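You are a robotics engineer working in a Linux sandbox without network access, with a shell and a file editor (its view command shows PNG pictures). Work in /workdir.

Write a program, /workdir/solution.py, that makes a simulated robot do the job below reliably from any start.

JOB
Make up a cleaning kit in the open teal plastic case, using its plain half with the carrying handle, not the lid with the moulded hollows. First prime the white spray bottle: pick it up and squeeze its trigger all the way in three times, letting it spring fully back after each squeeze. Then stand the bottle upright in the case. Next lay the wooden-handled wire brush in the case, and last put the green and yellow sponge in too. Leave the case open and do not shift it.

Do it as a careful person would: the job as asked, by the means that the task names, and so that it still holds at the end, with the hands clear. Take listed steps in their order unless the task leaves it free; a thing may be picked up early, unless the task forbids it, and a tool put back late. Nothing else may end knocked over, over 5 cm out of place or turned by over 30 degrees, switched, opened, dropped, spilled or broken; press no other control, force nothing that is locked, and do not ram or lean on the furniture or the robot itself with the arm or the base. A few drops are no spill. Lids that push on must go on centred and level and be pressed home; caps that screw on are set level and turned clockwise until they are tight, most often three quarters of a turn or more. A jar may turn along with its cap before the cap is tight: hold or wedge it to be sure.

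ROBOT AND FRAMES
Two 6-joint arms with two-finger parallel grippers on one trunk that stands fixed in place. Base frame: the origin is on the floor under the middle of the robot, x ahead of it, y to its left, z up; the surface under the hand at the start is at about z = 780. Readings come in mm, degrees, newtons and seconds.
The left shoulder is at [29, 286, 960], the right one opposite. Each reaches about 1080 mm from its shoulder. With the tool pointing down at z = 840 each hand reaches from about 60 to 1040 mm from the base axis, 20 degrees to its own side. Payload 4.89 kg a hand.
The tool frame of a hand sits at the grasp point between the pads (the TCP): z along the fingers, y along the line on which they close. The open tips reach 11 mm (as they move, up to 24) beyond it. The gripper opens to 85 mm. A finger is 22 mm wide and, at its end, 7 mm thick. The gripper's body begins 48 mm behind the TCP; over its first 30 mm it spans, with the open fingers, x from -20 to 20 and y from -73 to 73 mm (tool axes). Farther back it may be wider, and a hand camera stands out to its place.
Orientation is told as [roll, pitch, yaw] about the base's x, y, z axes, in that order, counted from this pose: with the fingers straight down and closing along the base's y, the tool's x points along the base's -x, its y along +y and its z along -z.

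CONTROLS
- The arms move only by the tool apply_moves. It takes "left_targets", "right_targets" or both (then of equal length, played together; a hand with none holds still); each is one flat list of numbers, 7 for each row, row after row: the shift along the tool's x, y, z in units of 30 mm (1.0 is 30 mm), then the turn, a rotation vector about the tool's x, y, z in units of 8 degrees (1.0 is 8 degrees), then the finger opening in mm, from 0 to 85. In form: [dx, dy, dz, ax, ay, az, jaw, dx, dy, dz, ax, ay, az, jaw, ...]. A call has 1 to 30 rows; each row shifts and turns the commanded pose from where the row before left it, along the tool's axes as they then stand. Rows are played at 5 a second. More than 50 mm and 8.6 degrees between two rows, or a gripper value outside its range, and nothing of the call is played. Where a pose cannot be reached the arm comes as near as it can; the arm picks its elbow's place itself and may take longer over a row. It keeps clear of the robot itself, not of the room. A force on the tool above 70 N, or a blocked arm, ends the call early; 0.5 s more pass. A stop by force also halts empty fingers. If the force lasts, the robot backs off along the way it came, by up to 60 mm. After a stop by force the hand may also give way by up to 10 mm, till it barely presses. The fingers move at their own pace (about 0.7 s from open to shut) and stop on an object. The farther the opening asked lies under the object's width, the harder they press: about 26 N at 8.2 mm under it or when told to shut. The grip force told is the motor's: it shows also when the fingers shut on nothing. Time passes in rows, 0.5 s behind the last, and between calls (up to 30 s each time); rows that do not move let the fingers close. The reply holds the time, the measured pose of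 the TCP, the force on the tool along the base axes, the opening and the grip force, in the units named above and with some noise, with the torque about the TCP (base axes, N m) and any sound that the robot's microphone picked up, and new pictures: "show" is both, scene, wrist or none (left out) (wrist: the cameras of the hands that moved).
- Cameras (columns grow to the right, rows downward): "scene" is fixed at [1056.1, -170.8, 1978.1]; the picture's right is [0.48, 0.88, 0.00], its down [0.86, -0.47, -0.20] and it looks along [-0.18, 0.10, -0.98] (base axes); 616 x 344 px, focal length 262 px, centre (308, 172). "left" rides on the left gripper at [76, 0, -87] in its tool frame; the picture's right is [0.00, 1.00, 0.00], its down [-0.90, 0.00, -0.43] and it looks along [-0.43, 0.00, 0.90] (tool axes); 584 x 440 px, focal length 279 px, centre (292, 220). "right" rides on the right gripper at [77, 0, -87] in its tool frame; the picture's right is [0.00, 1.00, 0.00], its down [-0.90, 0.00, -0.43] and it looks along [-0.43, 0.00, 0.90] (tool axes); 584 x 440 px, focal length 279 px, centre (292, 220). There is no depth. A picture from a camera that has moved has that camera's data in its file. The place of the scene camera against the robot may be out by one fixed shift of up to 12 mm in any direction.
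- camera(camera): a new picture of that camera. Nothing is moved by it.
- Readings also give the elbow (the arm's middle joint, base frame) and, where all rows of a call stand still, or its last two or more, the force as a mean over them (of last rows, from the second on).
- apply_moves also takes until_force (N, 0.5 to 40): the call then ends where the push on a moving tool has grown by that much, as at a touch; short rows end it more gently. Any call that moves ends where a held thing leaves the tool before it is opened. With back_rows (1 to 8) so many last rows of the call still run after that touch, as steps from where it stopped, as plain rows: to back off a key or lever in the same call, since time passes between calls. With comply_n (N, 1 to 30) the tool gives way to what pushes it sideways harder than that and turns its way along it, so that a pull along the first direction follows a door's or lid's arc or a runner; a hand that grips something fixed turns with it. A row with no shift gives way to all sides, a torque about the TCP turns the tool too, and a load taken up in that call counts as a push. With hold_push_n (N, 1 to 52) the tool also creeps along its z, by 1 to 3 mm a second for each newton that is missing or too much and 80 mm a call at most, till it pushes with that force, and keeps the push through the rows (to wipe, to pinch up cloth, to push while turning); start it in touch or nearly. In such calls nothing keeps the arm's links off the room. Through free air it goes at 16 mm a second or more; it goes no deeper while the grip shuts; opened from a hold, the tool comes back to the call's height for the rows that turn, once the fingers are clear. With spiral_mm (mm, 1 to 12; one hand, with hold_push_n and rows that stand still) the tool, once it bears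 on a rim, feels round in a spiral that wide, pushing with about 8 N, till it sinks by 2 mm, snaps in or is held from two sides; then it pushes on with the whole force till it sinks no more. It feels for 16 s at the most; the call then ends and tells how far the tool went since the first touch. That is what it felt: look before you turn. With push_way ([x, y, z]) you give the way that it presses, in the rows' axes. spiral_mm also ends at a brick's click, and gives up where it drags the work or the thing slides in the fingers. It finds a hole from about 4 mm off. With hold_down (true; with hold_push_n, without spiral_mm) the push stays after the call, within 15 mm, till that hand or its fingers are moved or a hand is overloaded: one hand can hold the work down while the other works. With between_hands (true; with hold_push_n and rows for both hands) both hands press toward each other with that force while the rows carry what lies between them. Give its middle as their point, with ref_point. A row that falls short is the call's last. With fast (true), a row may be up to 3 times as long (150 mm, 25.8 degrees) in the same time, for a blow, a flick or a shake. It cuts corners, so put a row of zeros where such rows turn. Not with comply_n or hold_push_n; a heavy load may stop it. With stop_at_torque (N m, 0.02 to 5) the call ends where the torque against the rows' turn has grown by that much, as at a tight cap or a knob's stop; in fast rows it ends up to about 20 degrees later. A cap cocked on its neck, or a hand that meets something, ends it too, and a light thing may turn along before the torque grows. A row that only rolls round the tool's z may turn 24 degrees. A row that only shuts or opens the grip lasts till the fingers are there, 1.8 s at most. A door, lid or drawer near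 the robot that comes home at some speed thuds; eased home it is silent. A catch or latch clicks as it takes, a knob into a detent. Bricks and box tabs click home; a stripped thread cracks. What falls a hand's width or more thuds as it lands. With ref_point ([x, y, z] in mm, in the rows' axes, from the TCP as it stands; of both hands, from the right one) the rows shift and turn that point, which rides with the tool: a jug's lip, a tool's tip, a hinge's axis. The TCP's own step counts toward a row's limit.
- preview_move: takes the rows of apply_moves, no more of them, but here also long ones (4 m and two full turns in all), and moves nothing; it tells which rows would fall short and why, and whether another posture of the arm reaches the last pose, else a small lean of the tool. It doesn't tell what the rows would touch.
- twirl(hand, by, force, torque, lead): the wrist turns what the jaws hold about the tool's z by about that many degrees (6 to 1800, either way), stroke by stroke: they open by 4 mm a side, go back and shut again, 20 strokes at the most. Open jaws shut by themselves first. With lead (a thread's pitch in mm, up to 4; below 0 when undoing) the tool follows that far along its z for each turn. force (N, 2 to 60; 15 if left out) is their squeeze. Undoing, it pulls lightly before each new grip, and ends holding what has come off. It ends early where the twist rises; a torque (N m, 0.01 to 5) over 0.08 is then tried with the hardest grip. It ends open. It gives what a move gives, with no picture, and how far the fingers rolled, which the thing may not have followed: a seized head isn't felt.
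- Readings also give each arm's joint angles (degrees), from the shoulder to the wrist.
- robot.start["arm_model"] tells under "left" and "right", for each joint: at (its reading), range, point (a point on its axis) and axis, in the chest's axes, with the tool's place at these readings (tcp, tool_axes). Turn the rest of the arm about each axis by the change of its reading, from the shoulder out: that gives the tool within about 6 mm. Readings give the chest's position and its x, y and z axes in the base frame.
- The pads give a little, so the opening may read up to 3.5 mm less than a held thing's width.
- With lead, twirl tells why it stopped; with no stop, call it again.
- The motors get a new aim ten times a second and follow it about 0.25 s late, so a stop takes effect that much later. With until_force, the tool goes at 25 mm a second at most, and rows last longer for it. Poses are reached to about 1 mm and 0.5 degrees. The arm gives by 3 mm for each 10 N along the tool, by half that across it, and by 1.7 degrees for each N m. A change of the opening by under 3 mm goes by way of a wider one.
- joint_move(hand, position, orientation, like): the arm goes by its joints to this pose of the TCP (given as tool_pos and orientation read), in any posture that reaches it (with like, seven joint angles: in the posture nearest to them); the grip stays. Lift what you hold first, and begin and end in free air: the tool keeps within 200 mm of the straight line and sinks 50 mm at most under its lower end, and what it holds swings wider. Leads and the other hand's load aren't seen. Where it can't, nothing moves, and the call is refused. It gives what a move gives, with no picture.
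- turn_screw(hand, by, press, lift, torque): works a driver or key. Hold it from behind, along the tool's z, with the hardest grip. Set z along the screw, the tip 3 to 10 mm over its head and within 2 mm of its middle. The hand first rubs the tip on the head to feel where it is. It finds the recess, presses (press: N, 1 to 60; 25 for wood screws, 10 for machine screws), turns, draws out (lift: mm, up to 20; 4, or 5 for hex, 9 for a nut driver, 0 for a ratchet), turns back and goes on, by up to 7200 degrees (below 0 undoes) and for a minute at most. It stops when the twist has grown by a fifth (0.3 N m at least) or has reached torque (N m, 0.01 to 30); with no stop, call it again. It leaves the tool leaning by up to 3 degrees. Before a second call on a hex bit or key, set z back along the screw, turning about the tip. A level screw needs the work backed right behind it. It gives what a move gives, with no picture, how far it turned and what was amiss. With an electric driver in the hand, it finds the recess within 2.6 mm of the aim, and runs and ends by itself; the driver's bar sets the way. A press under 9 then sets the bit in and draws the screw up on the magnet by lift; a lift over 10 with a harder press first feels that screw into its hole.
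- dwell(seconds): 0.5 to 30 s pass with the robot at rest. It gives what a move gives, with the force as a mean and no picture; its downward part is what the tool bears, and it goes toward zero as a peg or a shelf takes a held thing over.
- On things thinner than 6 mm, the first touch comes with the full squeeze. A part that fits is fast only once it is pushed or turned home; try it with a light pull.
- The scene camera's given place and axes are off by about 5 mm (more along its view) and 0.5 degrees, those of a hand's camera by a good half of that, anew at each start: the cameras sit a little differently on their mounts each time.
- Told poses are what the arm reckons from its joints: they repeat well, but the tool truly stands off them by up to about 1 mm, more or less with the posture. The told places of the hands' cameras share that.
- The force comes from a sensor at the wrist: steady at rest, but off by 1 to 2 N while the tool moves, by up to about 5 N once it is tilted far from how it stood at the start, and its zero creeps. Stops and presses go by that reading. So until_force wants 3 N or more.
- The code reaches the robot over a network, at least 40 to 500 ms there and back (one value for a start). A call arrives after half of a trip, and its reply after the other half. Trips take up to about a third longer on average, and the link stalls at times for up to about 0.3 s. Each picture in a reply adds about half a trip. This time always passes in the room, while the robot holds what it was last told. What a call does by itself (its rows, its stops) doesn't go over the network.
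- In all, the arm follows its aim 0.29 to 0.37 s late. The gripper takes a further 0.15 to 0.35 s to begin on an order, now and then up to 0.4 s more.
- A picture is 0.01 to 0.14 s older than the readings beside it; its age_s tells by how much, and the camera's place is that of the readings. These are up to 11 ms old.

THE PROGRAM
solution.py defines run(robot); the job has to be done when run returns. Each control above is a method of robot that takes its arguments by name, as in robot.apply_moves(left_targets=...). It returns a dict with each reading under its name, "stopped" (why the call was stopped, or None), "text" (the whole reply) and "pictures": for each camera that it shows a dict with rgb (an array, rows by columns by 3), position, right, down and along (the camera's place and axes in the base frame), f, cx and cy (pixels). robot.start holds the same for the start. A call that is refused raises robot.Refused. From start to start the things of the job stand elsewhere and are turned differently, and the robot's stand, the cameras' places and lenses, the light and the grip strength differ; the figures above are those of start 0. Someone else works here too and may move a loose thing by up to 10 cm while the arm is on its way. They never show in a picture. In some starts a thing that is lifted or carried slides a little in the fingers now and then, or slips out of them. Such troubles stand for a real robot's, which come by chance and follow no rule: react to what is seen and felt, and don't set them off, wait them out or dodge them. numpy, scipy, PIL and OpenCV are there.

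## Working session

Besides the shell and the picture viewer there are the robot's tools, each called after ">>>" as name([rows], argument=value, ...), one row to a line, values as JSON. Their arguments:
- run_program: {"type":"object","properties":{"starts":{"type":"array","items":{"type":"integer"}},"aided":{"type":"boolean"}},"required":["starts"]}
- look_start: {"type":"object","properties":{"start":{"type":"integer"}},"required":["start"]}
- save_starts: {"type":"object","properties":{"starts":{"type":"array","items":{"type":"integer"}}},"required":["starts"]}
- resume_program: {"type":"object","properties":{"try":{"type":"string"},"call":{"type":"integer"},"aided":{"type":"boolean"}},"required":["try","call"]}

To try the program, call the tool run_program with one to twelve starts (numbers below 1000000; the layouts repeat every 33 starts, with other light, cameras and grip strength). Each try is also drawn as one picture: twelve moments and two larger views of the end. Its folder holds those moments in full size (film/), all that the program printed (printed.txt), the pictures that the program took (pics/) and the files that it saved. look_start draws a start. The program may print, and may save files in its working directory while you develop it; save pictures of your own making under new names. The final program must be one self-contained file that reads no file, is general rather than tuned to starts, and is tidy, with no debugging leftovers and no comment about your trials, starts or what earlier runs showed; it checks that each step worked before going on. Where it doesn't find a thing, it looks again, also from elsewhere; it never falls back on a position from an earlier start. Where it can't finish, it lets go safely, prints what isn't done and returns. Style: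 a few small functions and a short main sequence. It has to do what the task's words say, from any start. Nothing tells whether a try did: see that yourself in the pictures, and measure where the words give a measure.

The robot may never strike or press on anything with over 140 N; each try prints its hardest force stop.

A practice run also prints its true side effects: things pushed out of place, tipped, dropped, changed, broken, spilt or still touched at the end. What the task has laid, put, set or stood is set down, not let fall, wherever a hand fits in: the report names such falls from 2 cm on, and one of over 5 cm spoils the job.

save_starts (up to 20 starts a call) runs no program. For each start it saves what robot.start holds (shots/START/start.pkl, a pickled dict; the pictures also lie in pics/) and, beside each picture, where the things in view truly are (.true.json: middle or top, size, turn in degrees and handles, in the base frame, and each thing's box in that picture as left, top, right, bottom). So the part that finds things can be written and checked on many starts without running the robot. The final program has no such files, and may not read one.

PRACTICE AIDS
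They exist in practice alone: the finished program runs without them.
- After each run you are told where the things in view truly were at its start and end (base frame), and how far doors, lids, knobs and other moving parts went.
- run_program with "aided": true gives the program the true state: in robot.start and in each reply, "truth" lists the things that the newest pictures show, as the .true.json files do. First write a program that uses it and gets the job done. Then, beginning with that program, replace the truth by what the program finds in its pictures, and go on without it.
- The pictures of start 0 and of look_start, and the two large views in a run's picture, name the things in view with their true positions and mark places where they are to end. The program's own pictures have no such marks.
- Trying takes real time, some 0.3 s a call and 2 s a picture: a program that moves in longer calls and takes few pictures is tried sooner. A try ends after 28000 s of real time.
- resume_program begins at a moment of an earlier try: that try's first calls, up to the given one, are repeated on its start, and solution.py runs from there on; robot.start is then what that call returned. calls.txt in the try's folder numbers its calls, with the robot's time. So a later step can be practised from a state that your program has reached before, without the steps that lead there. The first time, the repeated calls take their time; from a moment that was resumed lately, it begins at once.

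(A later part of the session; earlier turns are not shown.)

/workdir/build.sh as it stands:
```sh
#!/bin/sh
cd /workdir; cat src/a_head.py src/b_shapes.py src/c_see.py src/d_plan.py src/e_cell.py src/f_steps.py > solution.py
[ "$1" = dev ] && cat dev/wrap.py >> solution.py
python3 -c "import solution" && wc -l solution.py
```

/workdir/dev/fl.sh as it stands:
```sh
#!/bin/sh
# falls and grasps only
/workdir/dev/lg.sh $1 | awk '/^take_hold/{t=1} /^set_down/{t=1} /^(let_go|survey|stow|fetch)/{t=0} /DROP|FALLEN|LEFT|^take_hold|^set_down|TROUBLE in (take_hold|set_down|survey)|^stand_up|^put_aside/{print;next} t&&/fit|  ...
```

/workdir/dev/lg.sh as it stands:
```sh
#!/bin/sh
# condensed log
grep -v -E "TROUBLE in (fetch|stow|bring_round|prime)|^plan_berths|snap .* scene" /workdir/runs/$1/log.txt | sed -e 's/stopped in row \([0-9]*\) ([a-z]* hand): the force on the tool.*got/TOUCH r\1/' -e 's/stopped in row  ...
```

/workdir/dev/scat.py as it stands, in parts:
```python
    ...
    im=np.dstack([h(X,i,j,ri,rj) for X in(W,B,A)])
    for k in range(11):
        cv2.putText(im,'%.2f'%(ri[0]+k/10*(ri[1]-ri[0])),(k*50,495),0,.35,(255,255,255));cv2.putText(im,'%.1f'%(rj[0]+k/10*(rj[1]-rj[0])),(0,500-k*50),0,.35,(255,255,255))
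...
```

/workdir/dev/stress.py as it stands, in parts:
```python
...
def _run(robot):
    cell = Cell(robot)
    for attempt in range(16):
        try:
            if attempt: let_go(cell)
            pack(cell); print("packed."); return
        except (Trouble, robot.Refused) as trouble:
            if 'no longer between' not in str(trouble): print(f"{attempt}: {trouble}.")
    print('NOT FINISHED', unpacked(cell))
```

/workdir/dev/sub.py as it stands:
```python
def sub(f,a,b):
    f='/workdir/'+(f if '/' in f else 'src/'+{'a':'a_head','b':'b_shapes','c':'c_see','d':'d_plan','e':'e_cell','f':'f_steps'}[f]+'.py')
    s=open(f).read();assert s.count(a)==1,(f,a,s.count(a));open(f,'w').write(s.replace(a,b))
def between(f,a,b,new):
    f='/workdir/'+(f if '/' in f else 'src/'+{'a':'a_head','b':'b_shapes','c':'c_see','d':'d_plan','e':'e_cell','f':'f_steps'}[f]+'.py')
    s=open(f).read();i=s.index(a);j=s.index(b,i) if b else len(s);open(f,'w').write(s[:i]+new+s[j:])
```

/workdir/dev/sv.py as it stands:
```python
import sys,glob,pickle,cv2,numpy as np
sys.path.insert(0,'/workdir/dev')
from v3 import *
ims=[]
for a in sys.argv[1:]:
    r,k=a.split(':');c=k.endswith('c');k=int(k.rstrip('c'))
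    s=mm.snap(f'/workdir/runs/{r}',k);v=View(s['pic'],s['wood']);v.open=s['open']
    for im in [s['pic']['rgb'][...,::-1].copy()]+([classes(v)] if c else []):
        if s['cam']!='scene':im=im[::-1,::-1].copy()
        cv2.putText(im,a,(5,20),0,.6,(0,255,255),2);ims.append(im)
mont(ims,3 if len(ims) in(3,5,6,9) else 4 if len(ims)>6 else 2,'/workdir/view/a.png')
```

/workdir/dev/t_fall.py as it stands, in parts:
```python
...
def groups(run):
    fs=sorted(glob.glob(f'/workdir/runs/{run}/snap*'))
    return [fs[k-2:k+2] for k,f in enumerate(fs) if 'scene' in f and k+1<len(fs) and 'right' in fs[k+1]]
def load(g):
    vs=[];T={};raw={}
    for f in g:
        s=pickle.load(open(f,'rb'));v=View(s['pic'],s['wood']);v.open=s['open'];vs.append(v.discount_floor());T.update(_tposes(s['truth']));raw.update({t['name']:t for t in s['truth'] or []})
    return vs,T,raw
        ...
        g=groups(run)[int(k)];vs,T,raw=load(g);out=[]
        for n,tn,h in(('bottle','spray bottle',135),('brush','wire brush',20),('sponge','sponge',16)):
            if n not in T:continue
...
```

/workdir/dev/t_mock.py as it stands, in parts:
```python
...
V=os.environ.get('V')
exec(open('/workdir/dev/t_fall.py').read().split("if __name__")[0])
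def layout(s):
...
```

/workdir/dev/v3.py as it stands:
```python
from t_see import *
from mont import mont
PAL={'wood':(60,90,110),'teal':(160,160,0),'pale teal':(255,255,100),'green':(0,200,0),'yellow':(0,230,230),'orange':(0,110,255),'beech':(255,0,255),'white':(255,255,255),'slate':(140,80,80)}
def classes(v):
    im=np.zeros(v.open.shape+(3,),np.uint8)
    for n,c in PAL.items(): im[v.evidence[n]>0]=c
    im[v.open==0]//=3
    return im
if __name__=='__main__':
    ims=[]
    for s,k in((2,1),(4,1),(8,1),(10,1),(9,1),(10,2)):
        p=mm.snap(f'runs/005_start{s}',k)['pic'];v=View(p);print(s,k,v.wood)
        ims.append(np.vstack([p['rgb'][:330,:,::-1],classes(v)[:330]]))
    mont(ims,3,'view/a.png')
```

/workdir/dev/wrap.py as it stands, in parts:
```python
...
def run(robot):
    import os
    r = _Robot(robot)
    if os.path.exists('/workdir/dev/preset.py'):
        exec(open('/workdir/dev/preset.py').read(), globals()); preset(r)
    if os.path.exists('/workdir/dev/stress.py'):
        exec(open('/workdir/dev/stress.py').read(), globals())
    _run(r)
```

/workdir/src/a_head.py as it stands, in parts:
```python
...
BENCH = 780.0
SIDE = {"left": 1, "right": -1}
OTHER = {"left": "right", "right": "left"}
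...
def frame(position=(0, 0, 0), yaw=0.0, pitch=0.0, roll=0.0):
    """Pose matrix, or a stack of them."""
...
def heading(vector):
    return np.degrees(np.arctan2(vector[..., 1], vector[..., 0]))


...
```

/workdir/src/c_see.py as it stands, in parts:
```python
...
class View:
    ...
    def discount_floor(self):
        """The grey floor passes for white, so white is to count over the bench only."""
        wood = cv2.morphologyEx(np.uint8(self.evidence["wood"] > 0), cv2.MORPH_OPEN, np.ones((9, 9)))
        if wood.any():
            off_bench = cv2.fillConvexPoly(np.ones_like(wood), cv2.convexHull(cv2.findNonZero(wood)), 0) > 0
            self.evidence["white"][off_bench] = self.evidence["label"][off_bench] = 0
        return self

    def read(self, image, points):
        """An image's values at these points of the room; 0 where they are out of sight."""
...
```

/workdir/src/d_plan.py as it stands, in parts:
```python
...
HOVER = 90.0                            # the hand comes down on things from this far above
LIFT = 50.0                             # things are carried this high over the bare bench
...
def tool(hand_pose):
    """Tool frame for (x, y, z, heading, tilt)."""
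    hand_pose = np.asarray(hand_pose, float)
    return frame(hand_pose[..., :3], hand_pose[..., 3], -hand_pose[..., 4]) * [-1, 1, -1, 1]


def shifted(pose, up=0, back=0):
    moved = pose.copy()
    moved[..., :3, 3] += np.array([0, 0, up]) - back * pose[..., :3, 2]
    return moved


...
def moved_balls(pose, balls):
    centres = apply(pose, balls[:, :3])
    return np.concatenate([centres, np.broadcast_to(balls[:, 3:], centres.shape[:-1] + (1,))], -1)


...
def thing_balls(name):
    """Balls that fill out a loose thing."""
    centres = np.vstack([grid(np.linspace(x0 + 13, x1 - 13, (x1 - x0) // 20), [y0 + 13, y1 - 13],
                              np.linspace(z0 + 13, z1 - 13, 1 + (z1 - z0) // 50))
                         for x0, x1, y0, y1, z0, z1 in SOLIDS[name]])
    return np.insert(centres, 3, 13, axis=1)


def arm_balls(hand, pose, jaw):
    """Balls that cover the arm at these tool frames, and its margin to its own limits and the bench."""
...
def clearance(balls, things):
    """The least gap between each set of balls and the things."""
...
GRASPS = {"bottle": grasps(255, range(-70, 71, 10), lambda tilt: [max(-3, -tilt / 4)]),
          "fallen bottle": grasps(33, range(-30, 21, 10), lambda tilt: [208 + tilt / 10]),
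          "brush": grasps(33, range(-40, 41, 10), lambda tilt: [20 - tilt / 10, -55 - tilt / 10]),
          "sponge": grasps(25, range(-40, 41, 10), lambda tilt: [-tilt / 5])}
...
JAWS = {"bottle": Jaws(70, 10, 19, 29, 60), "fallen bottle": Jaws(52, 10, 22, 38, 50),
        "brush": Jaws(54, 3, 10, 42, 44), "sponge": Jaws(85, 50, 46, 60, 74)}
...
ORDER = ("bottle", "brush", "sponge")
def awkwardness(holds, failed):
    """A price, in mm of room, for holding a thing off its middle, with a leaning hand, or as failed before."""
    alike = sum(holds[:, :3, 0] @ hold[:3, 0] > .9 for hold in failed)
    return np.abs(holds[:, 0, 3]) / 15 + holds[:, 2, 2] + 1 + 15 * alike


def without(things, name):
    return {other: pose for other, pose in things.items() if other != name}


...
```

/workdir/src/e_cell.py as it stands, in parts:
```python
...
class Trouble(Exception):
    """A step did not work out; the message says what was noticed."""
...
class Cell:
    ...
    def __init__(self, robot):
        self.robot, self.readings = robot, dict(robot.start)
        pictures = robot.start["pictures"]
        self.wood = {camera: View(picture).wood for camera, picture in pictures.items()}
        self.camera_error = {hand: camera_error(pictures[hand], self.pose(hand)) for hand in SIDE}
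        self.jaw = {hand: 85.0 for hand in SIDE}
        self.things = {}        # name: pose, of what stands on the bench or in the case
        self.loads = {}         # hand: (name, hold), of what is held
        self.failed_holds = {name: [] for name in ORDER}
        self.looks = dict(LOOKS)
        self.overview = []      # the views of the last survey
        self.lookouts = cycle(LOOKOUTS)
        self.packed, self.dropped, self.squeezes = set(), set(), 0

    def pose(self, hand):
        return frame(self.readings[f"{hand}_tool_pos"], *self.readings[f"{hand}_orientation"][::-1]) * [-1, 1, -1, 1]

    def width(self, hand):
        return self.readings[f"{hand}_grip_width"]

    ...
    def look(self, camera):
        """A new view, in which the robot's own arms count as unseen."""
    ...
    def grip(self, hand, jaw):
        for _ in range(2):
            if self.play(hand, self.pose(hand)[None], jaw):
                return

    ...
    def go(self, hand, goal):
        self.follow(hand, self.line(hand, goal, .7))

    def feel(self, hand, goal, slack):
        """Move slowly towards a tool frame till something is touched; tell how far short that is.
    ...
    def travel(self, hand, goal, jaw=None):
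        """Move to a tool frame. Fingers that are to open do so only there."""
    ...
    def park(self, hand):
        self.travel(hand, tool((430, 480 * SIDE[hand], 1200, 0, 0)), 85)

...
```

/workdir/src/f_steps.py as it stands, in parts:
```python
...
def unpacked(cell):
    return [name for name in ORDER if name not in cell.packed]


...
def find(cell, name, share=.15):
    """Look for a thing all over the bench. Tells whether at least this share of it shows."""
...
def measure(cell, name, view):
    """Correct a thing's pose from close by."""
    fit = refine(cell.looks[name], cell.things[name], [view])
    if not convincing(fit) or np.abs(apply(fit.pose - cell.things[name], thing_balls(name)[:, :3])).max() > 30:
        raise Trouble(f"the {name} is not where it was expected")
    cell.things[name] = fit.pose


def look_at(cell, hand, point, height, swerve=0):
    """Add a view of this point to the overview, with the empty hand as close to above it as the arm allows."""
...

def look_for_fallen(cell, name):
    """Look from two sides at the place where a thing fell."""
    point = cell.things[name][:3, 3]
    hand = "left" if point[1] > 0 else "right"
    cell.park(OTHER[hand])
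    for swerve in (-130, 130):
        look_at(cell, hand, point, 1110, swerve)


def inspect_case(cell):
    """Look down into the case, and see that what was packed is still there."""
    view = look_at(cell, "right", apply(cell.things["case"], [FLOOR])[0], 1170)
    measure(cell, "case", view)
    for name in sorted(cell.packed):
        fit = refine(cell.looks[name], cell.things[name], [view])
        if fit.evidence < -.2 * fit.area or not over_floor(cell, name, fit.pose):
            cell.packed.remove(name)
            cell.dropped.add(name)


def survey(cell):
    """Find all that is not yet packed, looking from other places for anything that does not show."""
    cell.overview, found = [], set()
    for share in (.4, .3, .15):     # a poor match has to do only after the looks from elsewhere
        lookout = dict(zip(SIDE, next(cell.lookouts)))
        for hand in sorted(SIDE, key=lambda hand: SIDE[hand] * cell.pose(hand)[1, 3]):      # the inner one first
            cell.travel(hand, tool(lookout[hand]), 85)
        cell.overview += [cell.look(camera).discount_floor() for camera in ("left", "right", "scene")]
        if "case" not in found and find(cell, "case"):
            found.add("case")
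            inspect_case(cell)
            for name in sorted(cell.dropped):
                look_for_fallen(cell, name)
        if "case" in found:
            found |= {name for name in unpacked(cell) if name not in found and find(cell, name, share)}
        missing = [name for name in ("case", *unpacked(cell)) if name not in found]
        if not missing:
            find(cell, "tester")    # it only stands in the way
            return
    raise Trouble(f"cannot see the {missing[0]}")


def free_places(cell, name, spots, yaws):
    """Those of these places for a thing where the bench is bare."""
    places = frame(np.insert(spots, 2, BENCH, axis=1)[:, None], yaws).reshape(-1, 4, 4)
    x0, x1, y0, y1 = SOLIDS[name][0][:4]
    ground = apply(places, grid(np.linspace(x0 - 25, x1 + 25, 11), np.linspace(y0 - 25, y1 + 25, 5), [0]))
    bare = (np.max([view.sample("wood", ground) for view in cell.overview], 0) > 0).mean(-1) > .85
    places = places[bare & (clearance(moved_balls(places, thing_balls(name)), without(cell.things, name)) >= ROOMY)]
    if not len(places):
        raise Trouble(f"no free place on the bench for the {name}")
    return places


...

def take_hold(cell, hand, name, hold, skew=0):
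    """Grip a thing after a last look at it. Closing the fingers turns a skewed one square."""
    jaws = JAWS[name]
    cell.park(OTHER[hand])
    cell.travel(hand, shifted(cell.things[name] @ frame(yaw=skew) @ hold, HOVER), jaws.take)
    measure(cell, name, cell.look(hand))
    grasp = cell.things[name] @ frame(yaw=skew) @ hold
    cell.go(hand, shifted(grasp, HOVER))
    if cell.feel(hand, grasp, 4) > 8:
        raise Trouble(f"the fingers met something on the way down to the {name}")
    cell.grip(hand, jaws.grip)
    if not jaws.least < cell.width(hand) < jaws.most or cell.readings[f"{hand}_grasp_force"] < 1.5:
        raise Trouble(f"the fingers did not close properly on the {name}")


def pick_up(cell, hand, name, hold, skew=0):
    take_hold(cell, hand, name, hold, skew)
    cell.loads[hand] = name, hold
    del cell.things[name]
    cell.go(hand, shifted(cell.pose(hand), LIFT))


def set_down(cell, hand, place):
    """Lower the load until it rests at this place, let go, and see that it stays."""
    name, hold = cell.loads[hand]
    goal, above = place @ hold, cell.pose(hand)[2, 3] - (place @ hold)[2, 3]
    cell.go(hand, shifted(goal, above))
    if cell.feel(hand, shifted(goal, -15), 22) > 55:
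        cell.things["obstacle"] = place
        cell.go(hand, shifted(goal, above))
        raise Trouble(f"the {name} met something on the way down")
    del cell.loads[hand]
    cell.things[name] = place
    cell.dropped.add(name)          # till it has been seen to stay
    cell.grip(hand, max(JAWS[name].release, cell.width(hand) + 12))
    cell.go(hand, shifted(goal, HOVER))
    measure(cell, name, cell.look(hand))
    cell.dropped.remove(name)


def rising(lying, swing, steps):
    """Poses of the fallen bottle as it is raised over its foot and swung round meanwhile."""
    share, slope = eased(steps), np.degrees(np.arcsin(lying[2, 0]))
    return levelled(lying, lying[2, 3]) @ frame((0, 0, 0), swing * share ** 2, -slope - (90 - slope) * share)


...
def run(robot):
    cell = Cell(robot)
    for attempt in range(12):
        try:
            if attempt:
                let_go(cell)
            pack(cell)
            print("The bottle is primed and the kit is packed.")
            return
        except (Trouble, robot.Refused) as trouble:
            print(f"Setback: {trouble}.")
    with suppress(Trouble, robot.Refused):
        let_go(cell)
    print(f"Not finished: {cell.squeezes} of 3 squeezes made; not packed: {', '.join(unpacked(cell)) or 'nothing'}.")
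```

```bash
cd /workdir/dev; python3 - <<'E'
from sub import *
sub('c','''"""The grey floor passes for white, so white is to count over the bench only."""''','''"""The grey floor passes for white and for bristles, so those are to count over the bench only."""''')
sub('c','''            self.evidence["white"][off_bench] = self.evidence["label"][off_bench] = 0
''','''            for colour in ("white", "label", "bristles", "tufts"):
                self.evidence[colour][off_bench] = 0
''')
sub('d','''    alike = sum(holds[:, :3, 0] @ hold[:3, 0] > .9 for hold in failed)
    return np.abs(holds[:, 0, 3]) / 15 + holds[:, 2, 2] + 1 + 15 * alike''','''    price = np.abs(holds[:, 0, 3]) / 15 + holds[:, 2, 2] + 1
    for hold in failed:
        price += 15 * (holds[:, :3, 0] @ hold[:3, 0] > .9) + 8 * (np.abs(holds[:, 0, 3] - hold[0, 3]) < 30)
    return price''')
sub('e','self.failed_holds = {name: [] for name in ORDER}','self.failed_holds = {name: [] for name in GRASPS}')
sub('e','''        self.packed, self.dropped, self.squeezes = set(), set(), 0
''','''        self.dropped = set()    # what may have fallen or been knocked over
        self.packed, self.squeezes = set(), 0
''')
between('f','def look_for_fallen','def inspect_case','''def look_for_fallen(cell, name, swerve):
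    """Look from two sides at the place where a thing was last known to be."""
    point = cell.things[name][:3, 3]
    hand = "left" if point[1] > 0 else "right"
    cell.park(OTHER[hand])
    for side in (-1, 1):
        look_at(cell, hand, point, 1110, side * swerve)


''')
between('f','def survey','def free_places','''def survey(cell):
    """Find all that is not yet packed, looking from other places for anything that does not show."""
    cell.overview, missing = [], ["case"]
    for share, swerve in ((.4, 130), (.3, 60), (.15, 200)):     # a poor match has to do only in the end
        lookout = dict(zip(SIDE, next(cell.lookouts)))
        for hand in sorted(SIDE, key=lambda hand: SIDE[hand] * cell.pose(hand)[1, 3]):      # the inner one first
            cell.travel(hand, tool(lookout[hand]), 85)
        cell.overview += [cell.look(camera).discount_floor() for camera in ("left", "right", "scene")]
        if "case" in missing:
            if not find(cell, "case"):
                continue
            inspect_case(cell)
            missing = unpacked(cell)
        for name in sorted(cell.dropped.intersection(missing)):
            look_for_fallen(cell, name, swerve)
        missing = [name for name in missing if not find(cell, name, share)]
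        cell.dropped.update(name for name in missing if name in cell.things)
        if not missing:
            find(cell, "tester")    # it only stands in the way
            return
    raise Trouble(f"cannot see the {missing[0]}")


''')
between('f','def take_hold','def set_down','''def take_hold(cell, hand, name, hold, skew=0):
    """Grip a thing after a last look at it. Closing the fingers turns a skewed one square."""
    jaws = JAWS[name]
    cell.park(OTHER[hand])
    cell.travel(hand, shifted(cell.things[name] @ frame(yaw=skew) @ hold, HOVER), jaws.take)
    measure(cell, name, cell.look(hand))
    grasp = cell.things[name] @ frame(yaw=skew) @ hold
    deeper = 12 if name == "brush" and grasp[2, 3] > BENCH + 52 else 0      # where it is propped up
    cell.go(hand, shifted(grasp, HOVER))
    if cell.feel(hand, shifted(grasp, -deeper), 4) > deeper + 8:
        raise Trouble(f"the fingers met something on the way down to the {name}")
    cell.grip(hand, jaws.grip)
    if not jaws.least < cell.width(hand) < jaws.most or cell.readings[f"{hand}_grasp_force"] < 1.5:
        raise Trouble(f"the fingers did not close properly on the {name}")


def pick_up(cell, hand, name, hold, skew=0):
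    try:
        take_hold(cell, hand, name, hold, skew)
    except Trouble:
        if name in cell.dropped:
            cell.failed_holds[name].append(hold)
        cell.dropped.add(name)
        raise
    cell.loads[hand] = name, hold
    del cell.things[name]
    cell.go(hand, shifted(cell.pose(hand), LIFT))


''')
sub('f','for attempt in range(12)','for attempt in range(20)')
sub('e','self.failed_holds = {name: [] for name in GRASPS}','self.failed_holds = {name: [] for name in ORDER}')
sub('dev/stress.py','range(16)','range(11)')
E
python3 - <<'E'
import re
s=open('/workdir/dev/t_fall.py').read()
s=s.replace("return [fs[k-2:k+2] for k,f in enumerate(fs) if 'scene' in f and k+1<len(fs) and 'right' in fs[k+1]]","return [fs[k-2:k+4] for k,f in enumerate(fs) if 'scene' in f and k+3<len(fs) and 'right' in fs[k+1] and not any('scene' in x for x in fs[k+1:k+4])]")
open('/workdir/dev/t_fall2.py','w').write(s.replace("(('bottle','spray bottle',135),('brush','wire brush',20),('sponge','sponge',16))","(('brush','wire brush',20),)"))
E
python3 t_fall2.py 024_start145:1,2,3,4,5 024_start152:5,6,7,8
```

```text
024_start145 1 br~3 tt178 e[0, -3, 0] p-0 q0.53 11s
024_start145 2 br~3 tt178 e[2, -1, 0] p-0 q0.52 13s
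024_start145 3 br~3 tt178 e[2, -3, 0] p-0 q0.55 10s
024_start145 4 br~3 tt178 e[3, -1, 0] p-0 q0.49 10s
024_start145 5 br~3 tt178 e[2, -1, 0] p-0 q0.52 11s
024_start152 5 br~3 tt178 e[0, 1, 0] p-0 q0.64 12s
024_start152 6 br~3 tt163 e[-2, 1, 8] p20 q0.38 16s
024_start152 7 br~3 tt163 e[1, 0, 6] p15 q0.38 11s
024_start152 8 br~3 tt163 e[-5, 1, 12] p23 q0.36 10s
```

```bash
cd /workdir; sed -i "s/^_DROPS = .*/_DROPS = {'bottle': 2, 'brush': 2, 'sponge': 1}/" dev/stress.py; ./build.sh dev
```

```text
1207 solution.py
```

>>> run_program(starts=[132,134,137,139,146,153], aided=true)

```text
start 132: the program ran to its end; ended at 321 s after 110 calls; force stops 0; side effects: wire brush was dropped, not set down; wire brush was let fall 7 cm into its place; picture: runs/025_start132/film.png
truly, at the start (base frame, mm): spray bottle middle [738.0, -5.0, 915.0], turned -156.0 degrees; spray bottle trigger middle [772.0, 10.0, 1005.0], turned to -0.0 degrees (shut 0.0, open 20.0); teal tool case top [969.0, -408.0, 788.0], turned -19.0 degrees; wire brush middle [705.0, 332.0, 800.0], turned 27.0 degrees; sponge middle [728.0, 134.0, 796.0]; tool case middle [959.0, -441.0, 816.0], turned -16.0 degrees; steel surface plate middle [417.0, 35.0, 786.0], turned -45.0 degrees; tester test key middle [849.0, 286.0, 852.0], slid to -0.0 (shut 0.0, open 2.0)
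truly, at the end (base frame, mm): spray bottle middle [1041.0, -389.0, 923.0], turned 180.0 degrees; teal tool case top [969.0, -408.0, 788.0], turned -20.0 degrees; wire brush middle [945.0, -454.0, 808.0], turned -8.0 degrees; sponge middle [898.0, -367.0, 804.0]; tool case middle [959.0, -441.0, 816.0], turned -16.0 degrees
truly, parts that move: spray bottle trigger turns from 0 (shut) to 20 (open) degrees: -0 at the start, -0 to -0 on the way, -0 at the end; tester test key slides from 0 (shut) to 2 (open) mm: -0 at the start, -0 to -0 on the way, -0 at the end; outer tool case latch turns from 0 (shut) to 100 (open) degrees: 17 at the start, 17 to 17 on the way, 17 at the end; tester run key slides from 0 (shut) to 2 (open) mm: -0 at the start, -0 to -0 on the way, -0 at the end; tool case lid turns from 0 (shut) to 175 (open) degrees: 175 at the start, 175 to 175 on the way, 175 at the end; carton end flap turns from -70 (shut) to 40 (open) degrees: -0.1 at the start, -0.1 to -0.1 on the way, -0.1 at the end; carton bottom flap turns from -100 (shut) to 30 (open) degrees: 0.1 at the start, 0.1 to 0.1 on the way, 0.1 at the end; carton top flap turns from -60 (shut) to 65 (open) degrees: 0 at the start, 0 to 0 on the way, 0 at the end
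packed.

start 134: the program ran to its end; ended at 555 s after 175 calls; force stops 0; side effects: spray tipped; spray was dropped, not set down; spray bottle was let fall 17 cm into its place; picture: runs/025_start134/film.png
truly, at the start (base frame, mm): spray bottle middle [982.0, 163.0, 915.0], turned -111.0 degrees; spray bottle trigger middle [995.0, 197.0, 1005.0], turned to -0.0 degrees (shut 0.0, open 20.0); teal tool case top [937.0, -314.0, 788.0], turned -166.0 degrees; wire brush middle [651.0, 441.0, 800.0], turned 30.0 degrees; sponge middle [693.0, 170.0, 796.0]; tool case middle [927.0, -281.0, 816.0], turned -163.0 degrees; tester test key middle [814.0, 322.0, 852.0], slid to -0.0 (shut 0.0, open 2.0); tester run key middle [880.0, 255.0, 852.0], slid to -0.0 (shut 0.0, open 2.0); steel surface plate middle [382.0, 71.0, 786.0], turned -45.0 degrees
truly, at the end (base frame, mm): spray bottle middle [899.0, -383.0, 844.0], turned 125.0 degrees; spray bottle trigger middle [848.0, -463.0, 864.0], turned to -0.0 degrees (shut 0.0, open 20.0); teal tool case top [937.0, -316.0, 788.0], turned -166.0 degrees; wire brush middle [651.0, 441.0, 800.0], turned 30.0 degrees; sponge middle [693.0, 170.0, 796.0]; tool case middle [926.0, -283.0, 816.0], turned -163.0 degrees
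truly, parts that move: spray bottle trigger turns from 0 (shut) to 20 (open) degrees: -0 at the start, -0 to -0 on the way, -0 at the end; tester test key slides from 0 (shut) to 2 (open) mm: -0 at the start, -0 to -0 on the way, -0 at the end; tester run key slides from 0 (shut) to 2 (open) mm: -0 at the start, -0 to -0 on the way, -0 at the end; tool case lid turns from 0 (shut) to 175 (open) degrees: 175 at the start, 175 to 175 on the way, 175 at the end; grinder collet turns from 0 (shut) to 360 (open) degrees: 0 at the start, 0 to 0 on the way, 0 at the end; grinder switch slides from 0 (shut) to 12 (open) mm: 0 at the start, 0 to 0 on the way, 0 at the end; inner tool case latch turns from 0 (shut) to 100 (open) degrees: 17.3 at the start, 17.3 to 17.3 on the way, 17.3 at the end; outer tool case latch turns from 0 (shut) to 100 (open) degrees: 17.3 at the start, 17.3 to 17.3 on the way, 17.3 at the end
1: neither hand can stand the fallen bottle up.
2: neither hand can stand the fallen bottle up.
3: neither hand can stand the fallen bottle up.
4: neither hand can stand the fallen bottle up.
5: neither hand can stand the fallen bottle up.
6: neither hand can stand the fallen bottle up.
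7: neither hand can stand the fallen bottle up.
8: neither hand can stand the fallen bottle up.
9: neither hand can stand the fallen bottle up.
10: neither hand can stand the fallen bottle up.
NOT FINISHED ['bottle', 'brush', 'sponge']

start 137: the program ran to its end; ended at 560 s after 192 calls; force stops 0; side effects: spray tipped; spray was dropped, not set down; spray bottle was let fall 17 cm into its place; picture: runs/025_start137/film.png
truly, at the start (base frame, mm): spray bottle middle [769.0, -12.0, 915.0], turned 54.0 degrees; spray bottle trigger middle [747.0, -41.0, 1005.0], turned to -0.0 degrees (shut 0.0, open 20.0); teal tool case top [945.0, -270.0, 788.0], turned -88.0 degrees; wire brush middle [554.0, 94.0, 800.0], turned -46.0 degrees; sponge middle [728.0, 135.0, 796.0]; tool case middle [911.0, -273.0, 816.0], turned -85.0 degrees; steel surface plate middle [417.0, 36.0, 786.0], turned -45.0 degrees; tester test key middle [849.0, 287.0, 852.0], slid to -0.0 (shut 0.0, open 2.0)
truly, at the end (base frame, mm): spray bottle middle [995.0, -253.0, 851.0], turned 79.0 degrees; spray bottle trigger middle [1073.0, -305.0, 876.0], turned to -0.0 degrees (shut 0.0, open 20.0); wire brush middle [554.0, 94.0, 800.0], turned -46.0 degrees; sponge middle [728.0, 135.0, 796.0]; tool case middle [923.0, -274.0, 816.0], turned -85.0 degrees
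truly, parts that move: spray bottle trigger turns from 0 (shut) to 20 (open) degrees: -0 at the start, -0 to -0 on the way, -0 at the end; tester test key slides from 0 (shut) to 2 (open) mm: -0 at the start, -0 to -0 on the way, -0 at the end; tester run key slides from 0 (shut) to 2 (open) mm: -0 at the start, -0 to -0 on the way, -0 at the end
2: neither hand can stand the fallen bottle up.
3: neither hand can stand the fallen bottle up.
4: neither hand can stand the fallen bottle up.
5: neither hand can stand the fallen bottle up.
6: neither hand can stand the fallen bottle up.
7: neither hand can stand the fallen bottle up.
8: neither hand can stand the fallen bottle up.
9: neither hand can stand the fallen bottle up.
10: neither hand can stand the fallen bottle up.
NOT FINISHED ['bottle', 'brush', 'sponge']

start 139: the program ran to its end; ended at 553 s after 173 calls; force stops 0; side effects: spray tipped; picture: runs/025_start139/film.png
truly, at the start (base frame, mm): spray bottle middle [874.0, 59.0, 915.0], turned 54.0 degrees; spray bottle trigger middle [853.0, 29.0, 1005.0], turned to -0.0 degrees (shut 0.0, open 20.0); teal tool case top [930.0, -344.0, 788.0], turned -95.0 degrees; wire brush middle [496.0, 146.0, 800.0], turned -47.0 degrees; sponge middle [728.0, 135.0, 796.0]; tool case middle [895.0, -342.0, 816.0], turned -92.0 degrees; steel surface plate middle [417.0, 36.0, 786.0], turned -45.0 degrees; tester test key middle [849.0, 287.0, 852.0], slid to -0.0 (shut 0.0, open 2.0)
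truly, at the end (base frame, mm): spray bottle middle [766.0, 188.0, 817.0], turned 26.0 degrees; spray bottle trigger middle [696.0, 254.0, 833.0], turned to -0.0 degrees (shut 0.0, open 20.0); teal tool case top [930.0, -344.0, 788.0], turned -95.0 degrees; wire brush middle [496.0, 146.0, 800.0], turned -47.0 degrees; sponge middle [713.0, 141.0, 801.0]; tool case middle [895.0, -342.0, 816.0], turned -92.0 degrees; tester test key middle [849.0, 287.0, 852.0], slid to -0.0 (shut 0.0, open 2.0); tester run key middle [916.0, 220.0, 852.0], slid to -0.0 (shut 0.0, open 2.0)
truly, parts that move: spray bottle trigger turns from 0 (shut) to 20 (open) degrees: -0 at the start, -0 to -0 on the way, -0 at the end; tester test key slides from 0 (shut) to 2 (open) mm: -0 at the start, -0 to -0 on the way, -0 at the end; tester run key slides from 0 (shut) to 2 (open) mm: -0 at the start, -0 to -0 on the way, -0 at the end
1: neither hand can stand the fallen bottle up.
2: neither hand can stand the fallen bottle up.
3: neither hand can stand the fallen bottle up.
4: neither hand can stand the fallen bottle up.
5: neither hand can stand the fallen bottle up.
6: neither hand can stand the fallen bottle up.
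7: neither hand can stand the fallen bottle up.
8: neither hand can stand the fallen bottle up.
9: neither hand can stand the fallen bottle up.
10: neither hand can stand the fallen bottle up.
NOT FINISHED ['bottle', 'brush', 'sponge']

start 146: the program ran to its end; ended at 700 s after 215 calls; force stops 0; side effects: spray tipped; spray was dropped, not set down; picture: runs/025_start146/film.png
truly, at the start (base frame, mm): spray bottle middle [803.0, -74.0, 915.0], turned -137.0 degrees; teal tool case top [954.0, -391.0, 788.0], turned 138.0 degrees; wire brush middle [556.0, 237.0, 800.0], turned -157.0 degrees; sponge middle [728.0, 134.0, 796.0]; tool case middle [976.0, -364.0, 816.0], turned 141.0 degrees; steel surface plate middle [417.0, 35.0, 786.0], turned -45.0 degrees; inner tool case latch middle [614.0, -609.0, 894.0], turned to 17.0 degrees (shut 0.0, open 100.0); tester test key middle [849.0, 286.0, 852.0], slid to -0.0 (shut 0.0, open 2.0); tool case lid middle [806.0, -574.0, 816.0], turned to 175.0 degrees (shut 0.0, open 175.0); tester run key middle [916.0, 220.0, 852.0], slid to -0.0 (shut 0.0, open 2.0)
truly, at the end (base frame, mm): spray bottle middle [860.0, -379.0, 847.0], turned 57.0 degrees; spray bottle trigger middle [766.0, -363.0, 868.0], turned to -0.0 degrees (shut 0.0, open 20.0); wire brush middle [556.0, 237.0, 800.0], turned -157.0 degrees; sponge middle [728.0, 134.0, 796.0]; tool case middle [970.0, -362.0, 816.0], turned 141.0 degrees; inner tool case latch middle [610.0, -608.0, 894.0], turned to 17.1 degrees (shut 0.0, open 100.0); tester test key middle [849.0, 286.0, 852.0], slid to -0.0 (shut 0.0, open 2.0)
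truly, parts that move: inner tool case latch turns from 0 (shut) to 100 (open) degrees: 17 at the start, 17 to 17.1 on the way, 17.1 at the end; tester test key slides from 0 (shut) to 2 (open) mm: -0 at the start, -0 to -0 on the way, -0 at the end; tool case lid turns from 0 (shut) to 175 (open) degrees: 175 at the start, 175 to 175 on the way, 175 at the end; tester run key slides from 0 (shut) to 2 (open) mm: -0 at the start, -0 to -0 on the way, -0 at the end; spray bottle trigger turns from 0 (shut) to 20 (open) degrees: -0 at the start, -0 to -0 on the way, -0 at the end; outer tool case latch turns from 0 (shut) to 100 (open) degrees: 17.1 at the start, 17.1 to 17.1 on the way, 17.1 at the end
2: neither hand can stand the fallen bottle up.
3: neither hand can stand the fallen bottle up.
4: neither hand can stand the fallen bottle up.
5: neither hand can stand the fallen bottle up.
6: neither hand can stand the fallen bottle up.
7: neither hand can stand the fallen bottle up.
8: neither hand can stand the fallen bottle up.
9: neither hand can stand the fallen bottle up.
10: neither hand can stand the fallen bottle up.
NOT FINISHED ['bottle', 'brush', 'sponge']

start 153: the program ran to its end; ended at 555 s after 190 calls; force stops 0; side effects: spray tipped; spray was dropped, not set down; spray bottle was let fall 8 cm into its place; picture: runs/025_start153/film.png
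truly, at the start (base frame, mm): spray bottle middle [842.0, -105.0, 915.0], turned -59.0 degrees; teal tool case top [985.0, -386.0, 788.0], turned 129.0 degrees; wire brush middle [664.0, 409.0, 800.0], turned 39.0 degrees; sponge middle [728.0, 134.0, 796.0]; tool case middle [1011.0, -362.0, 816.0], turned 132.0 degrees; inner tool case latch middle [615.0, -547.0, 894.0], turned to 17.0 degrees (shut 0.0, open 100.0); steel surface plate middle [417.0, 35.0, 786.0], turned -45.0 degrees; tester test key middle [849.0, 286.0, 852.0], slid to -0.0 (shut 0.0, open 2.0); tester run key middle [916.0, 220.0, 852.0], slid to -0.0 (shut 0.0, open 2.0)
truly, at the end (base frame, mm): spray bottle middle [985.0, -299.0, 849.0], turned -29.0 degrees; spray bottle trigger middle [996.0, -205.0, 873.0], turned to -0.0 degrees (shut 0.0, open 20.0); wire brush middle [664.0, 409.0, 800.0], turned 39.0 degrees; sponge middle [728.0, 134.0, 796.0]; tool case middle [1014.0, -360.0, 816.0], turned 132.0 degrees; tool case lid middle [812.0, -538.0, 816.0], turned to 175.0 degrees (shut 0.0, open 175.0); inner tool case latch middle [617.0, -541.0, 894.0], turned to 17.8 degrees (shut 0.0, open 100.0)
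truly, parts that move: inner tool case latch turns from 0 (shut) to 100 (open) degrees: 17 at the start, 17 to 17.8 on the way, 17.8 at the end; tester test key slides from 0 (shut) to 2 (open) mm: -0 at the start, -0 to -0 on the way, -0 at the end; tester run key slides from 0 (shut) to 2 (open) mm: -0 at the start, -0 to -0 on the way, -0 at the end; spray bottle trigger turns from 0 (shut) to 20 (open) degrees: -0 at the start, -0 to -0 on the way, -0 at the end; tool case lid turns from 0 (shut) to 175 (open) degrees: 175 at the start, 175 to 175 on the way, 175 at the end; outer tool case latch turns from 0 (shut) to 100 (open) degrees: 17 at the start, 17 to 17.7 on the way, 17.7 at the end
2: neither hand can stand the fallen bottle up.
3: neither hand can stand the fallen bottle up.
4: neither hand can stand the fallen bottle up.
5: neither hand can stand the fallen bottle up.
6: neither hand can stand the fallen bottle up.
7: neither hand can stand the fallen bottle up.
8: neither hand can stand the fallen bottle up.
9: neither hand can stand the fallen bottle up.
10: neither hand can stand the fallen bottle up.
NOT FINISHED ['bottle', 'brush', 'sponge']
```

```bash
cd /workdir; ls dev/*.py | grep -E "preset|stress"; for s in 134 137 139 146 153; do echo == $s; dev/lg.sh 025_start$s | grep -E "DROP|FALLEN|LEFT" | head -4 | cut -c1-160; done; echo == 132; dev/fl.sh 025_start132 | cut -c1-150 | head -40; ls runs/025_start134 | grep snap | tail -4; ls runs/025_start134/film
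```

```text
dev/preset_brush.py
dev/preset_fallen.py
dev/stress.py
== 134
DROP bottle roll -0 at [1049 -259 882.]
 FALLEN bottle~1 q0.49 a60272 at [ 901 -382 845.] yaw -145 p-12 | true [899.0,-383.0,844.0] yaw 125.0 tilt 78 z [785.0,903.0]
 FALLEN bottle~1 q0.48 a58526 at [ 903 -382 845.] yaw -145 p-11 | true [899.0,-383.0,844.0] yaw 125.0 tilt 78 z [785.0,903.0]
 FALLEN bottle~1 q0.48 a61379 at [ 902 -382 845.] yaw -145 p-12 | true [899.0,-383.0,844.0] yaw 125.0 tilt 78 z [785.0,903.0]
== 137
DROP bottle roll 0 at [719 -64 832.]
 FALLEN bottle~0 q0.66 a62199 at [718 -68 914.] yaw -126 p-0 | true [716.0,-67.0,915.0] yaw 55.0 tilt 0 z [780.0,1050.0]
DROP bottle roll 0 at [ 832 -262 907.]
 FALLEN bottle~2 q0.57 a34226 at [ 996 -254 855.] yaw -10 p-14 | true [995.0,-253.0,851.0] yaw 79.0 tilt 74 z [786.0,917.0]
== 139
DROP bottle roll 0 at [853 45 830.]
 FALLEN bottle~1 q0.38 a39677 at [755 179 809.] yaw -59 p-0 | true [766.0,188.0,817.0] yaw 26.0 tilt 91 z [764.0,870.0]
 FALLEN bottle~1 q0.64 a76178 at [765 189 809.] yaw 117 p-0 | true [766.0,188.0,817.0] yaw 26.0 tilt 91 z [764.0,870.0]
 FALLEN bottle~1 q0.56 a45043 at [765 190 809.] yaw 118 p-0 | true [766.0,188.0,817.0] yaw 26.0 tilt 91 z [764.0,870.0]
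== 146
DROP bottle roll 0 at [ 780 -115 842.]
 FALLEN bottle~0 q0.82 a54006 at [ 788 -110 914.] yaw 38 p-0 | true [788.0,-109.0,915.0] yaw -142.0 tilt 0 z [780.0,1050.0]
DROP bottle roll -0 at [ 945 -432 884.]
 FALLEN bottle~1 q0.46 a54969 at [ 860 -378 848.] yaw 148 p-14 | true [860.0,-379.0,847.0] yaw 57.0 tilt 76 z [784.0,910.0]
== 153
DROP bottle roll 0 at [ 774 -117 831.]
 FALLEN bottle~0 q0.67 a50702 at [ 776 -116 914.] yaw 125 p-0 | true [775.0,-114.0,915.0] yaw -56.0 tilt 0 z [780.0,1050.0]
DROP bottle roll 0 at [ 866 -353 899.]
 FALLEN bottle~1 q0.53 a36039 at [ 985 -300 850.] yaw 60 p-13 | true [985.0,-299.0,849.0] yaw -29.0 tilt 75 z [785.0,913.0]
== 132
DROP brush roll 43 at [ 945 -473 899.]
 FALLEN brush~0 q0.65 a13400 at [ 939 -459 808.] yaw -10 p-0 | true [940.0,-458.0,808.0] yaw -10.0 tilt 0 z [788.0,828.0]
take_hold right brush 0
 fit brush q0.84 a11576 at [ 937 -460 788.] -10 moved [-3 -1 0.] -0.0 
 #56 r n14g [957,-463,821,-10,10] w85.1/54.4 g0.0 
 #57 r n1 [956,-463,821,-10,10] w85.1/29.5 g40.2 
set_down right
 #61 r n17g [962,-457,821,-8,10] w85.1/29.5 g39.6 TOUCH r15
 #62 r n1 [962,-457,821,-8,10] w85.1/43.9 g0.1 
 fit brush q0.83 a11443 at [ 940 -455 788.] -8 moved [-3 0 0.] -0.0 
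take_hold right sponge 0
 #67 r n1 [725,131,893,35,0] w85.1/85.1 g0.0 
 fit sponge q0.99 a11207 at [728 132 780.] 35 moved [1 0 0.] 0.0 
 #70 r n14g [729,133,805,35,0] w85.1/85.1 g0.1 
 #71 r n1 [729,133,807,35,0] w85.1/51.7 g6.2 
DROP sponge roll -18 at [762 61 853.]
 FALLEN sponge~0 q0.91 a8581 at [777 52 796.] yaw -150 p-0 | true [777.0,53.0,796.0] yaw None tilt None z None
take_hold right sponge 0
 fit sponge q0.99 a11388 at [776 51 780.] -151 moved [ 1 -0.1 0 ] -1.3 
 #98 r n14g [776,52,805,29,0] w85.1/85.1 g0.1 
 #99 r n1 [776,52,806,29,0] w85.1/52.0 g6.7 
set_down right
 #103 r n17g [898,-368,814,30,0] w85.1/51.7 g5.7 TOUCH r15
 #104 r n1 [897,-368,814,30,0] w85.1/74.9 g0.1 
 fit sponge q0.97 a11142 at [ 898 -369 788.] -149 moved [-0 1 0.] 1.3 
 #108 r n1 [848,-412,1170,0,12] w85.1/85.1 g0.1 
 fit case q0.78 a66271 at [1000 -300 780.] -16 moved [ 1.1 -0 0 ] -0.2 
 fit bottle q0.84 a4733 at [1036 -391 788.] 0 moved [-2 -0 0.] 0.4 
 fit brush q0.82 a2466 at [ 947 -456 788.] -8 moved [7 0 0.] -0.0 
 fit sponge q0.95 a2599 at [ 897 -370 788.] -149 moved [ 1 -0 0.] 0.0 
snap_064_scene.pkl
snap_065_right.pkl
snap_066_right.pkl
snap_067_right.pkl
00_0s.png
01_33s.png
02_53s.png
03_82s.png
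04_118s.png
05_159s.png
06_201s.png
07_251s.png
08_312s.png
09_406s.png
10_483s.png
11_555s.png
```

```bash
cd /workdir; A=""; for s in 134 137 139 146 153; do n=$(ls runs/025_start$s | grep snap | tail -1 | cut -c6-8); A="$A 025_start$s:$((10#$n))"; done; n=$(ls runs/025_start139 | grep snap | tail -2 | head -1| cut -c6-8); python3 dev/sv.py $A 025_start139:$((10#$n)); echo $A
```

```text
025_start134:67 025_start137:68 025_start139:70 025_start146:83 025_start153:68
```

View /workdir/view/a.png

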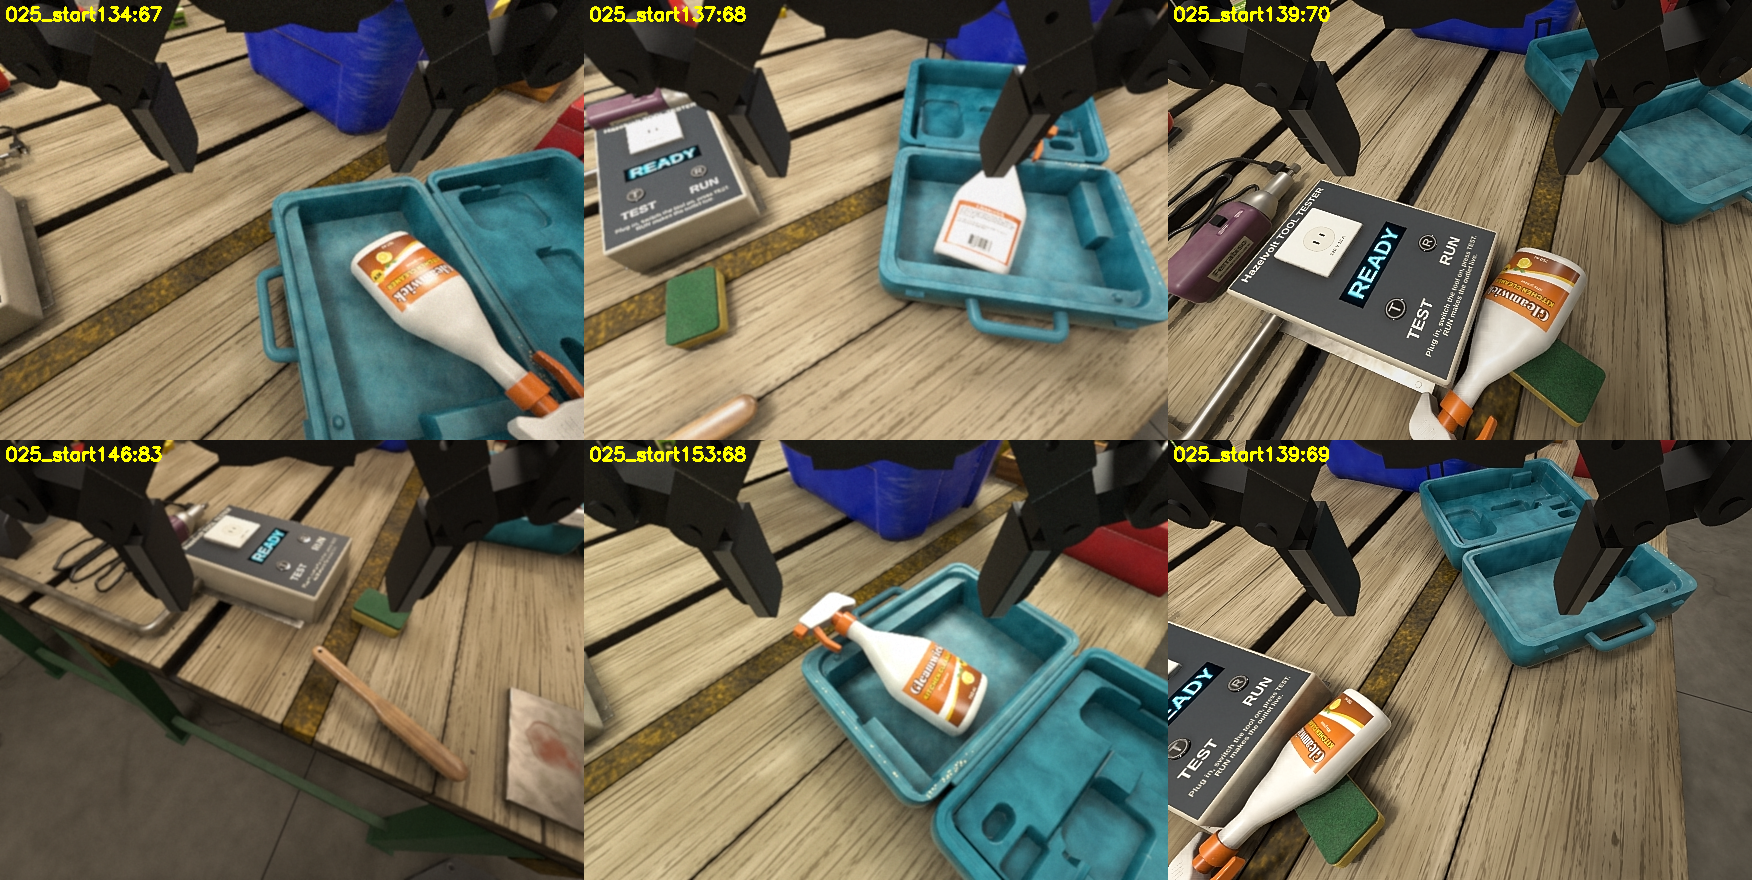

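```bash
cd /workdir/dev; cat > t_su.py <<'E'
from t_fall import *
def states():
    for s in (134,137,139,146,153):
        f=sorted(glob.glob(f'/workdir/runs/025_start{s}/snap*'))[-1];d=pickle.load(open(f,'rb'));yield s,d['things']
if __name__=='__main__':
  for s,things in states():
    name='fallen bottle';others=without(things,'bottle');B=things['bottle'];res=[]
    for hand,k,swing in product(SIDE,range(len(GRASPS[name])),range(-180,181,15)):
        hold=GRASPS[name][k];b=rising(B,swing,10);p=b@hold
        p=np.array([shifted(p[0],HOVER),*p,shifted(p[-1],back=HOVER)])
        lim=arm_balls(hand,p,52);c=clearance(lim[0],others);o=clearance(moved_balls(b[3:],thing_balls(name)),others)
        res.append((min(lim[1].min(),c.min(),o.min()),min(lim[1].min(),c.min()),lim[1].min(),hand,k,swing,lim[1].round().astype(int).tolist(),c.round().astype(int).tolist(),o.round().astype(int).tolist()))
    print(s,B[:3,3].round(),heading(B[:3,0]).round(),'case',things['case'][:2,3].round(),heading(things['case'][:3,0]).round())
    for key in range(3):
        r=max(res,key=lambda r:r[key]-abs(r[5])/50);print('  ',r[3:])
E
python3 t_su.py | sed 's/, /,/g'
```

```text
134 [1003. -307.  790.] -145.0 case [ 973. -427.] -163.0
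   ('right',0,165,[20,20,20,20,20,5,-53,-47,20,20,20,20,20],[20,-9,-2,18,20,20,20,20,20,20,20,20,20],[-6,1,15,20,20,20,20,20])
   ('right',0,165,[20,20,20,20,20,5,-53,-47,20,20,20,20,20],[20,-9,-2,18,20,20,20,20,20,20,20,20,20],[-6,1,15,20,20,20,20,20])
   ('right',0,165,[20,20,20,20,20,5,-53,-47,20,20,20,20,20],[20,-9,-2,18,20,20,20,20,20,20,20,20,20],[-6,1,15,20,20,20,20,20])
137 [ 873. -229.  798.] -10.0 case [1074. -263.] -85.0
   ('right',10,60,[-1,11,19,20,20,20,20,20,20,8,-8,-11,-32],[20,0,4,20,20,20,20,20,20,20,20,12,20],[-8,-11,-16,-22,-22,-30,-29,-28])
   ('right',10,60,[-1,11,19,20,20,20,20,20,20,8,-8,-11,-32],[20,0,4,20,20,20,20,20,20,20,20,12,20],[-8,-11,-16,-22,-22,-30,-29,-28])
   ('right',10,75,[-1,11,19,20,20,20,20,20,20,12,13,15,5],[20,0,4,20,20,20,20,20,20,19,-35,-27,20],[-8,-11,-16,-21,-26,-29,-25,-24])
139 [828.  72. 780.] 117.0 case [1043. -348.] -92.0
   ('left',2,-60,[20,20,20,20,20,20,20,11,0,17,9,4,7],[20,-23,-23,-23,4,20,20,20,20,20,20,20,20],[-19,-13,-3,10,20,20,20,20])
   ('left',2,-60,[20,20,20,20,20,20,20,11,0,17,9,4,7],[20,-23,-23,-23,4,20,20,20,20,20,20,20,20],[-19,-13,-3,10,20,20,20,20])
   ('left',0,-90,[20,20,20,20,20,20,20,20,20,20,20,20,20],[20,-22,-22,-25,3,20,20,20,20,20,20,20,20],[-22,-17,-6,11,20,20,20,20])
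146 [ 966. -442.  788.] 148.0 case [ 876. -478.] 141.0
   ('right',0,-180,[20,20,20,20,20,20,-17,5,20,20,20,20,20],[20,1,7,20,20,20,20,20,20,20,20,20,20],[8,4,-1,1,-1,-11,-3,3])
   ('right',0,-180,[20,20,20,20,20,20,-17,5,20,20,20,20,20],[20,1,7,20,20,20,20,20,20,20,20,20,20],[8,4,-1,1,-1,-11,-3,3])
   ('right',0,-180,[20,20,20,20,20,20,-17,5,20,20,20,20,20],[20,1,7,20,20,20,20,20,20,20,20,20,20],[8,4,-1,1,-1,-11,-3,3])
153 [ 925. -409.  789.] 60.0 case [ 899. -463.] 131.0
   ('right',6,-15,[-48,-29,-22,-5,20,20,20,20,20,3,-1,0,-30],[20,-2,5,20,20,20,20,20,20,6,-28,-39,-3],[-4,-11,-18,-23,-27,-28,-29,-29])
   ('right',6,-15,[-48,-29,-22,-5,20,20,20,20,20,3,-1,0,-30],[20,-2,5,20,20,20,20,20,20,6,-28,-39,-3],[-4,-11,-18,-23,-27,-28,-29,-29])
   ('right',8,-15,[-21,-4,3,19,20,20,20,20,-2,-4,5,10,-14],[20,-2,6,20,20,20,20,20,-3,-43,-62,-68,-30],[-4,-11,-18,-23,-27,-28,-29,-29])
```

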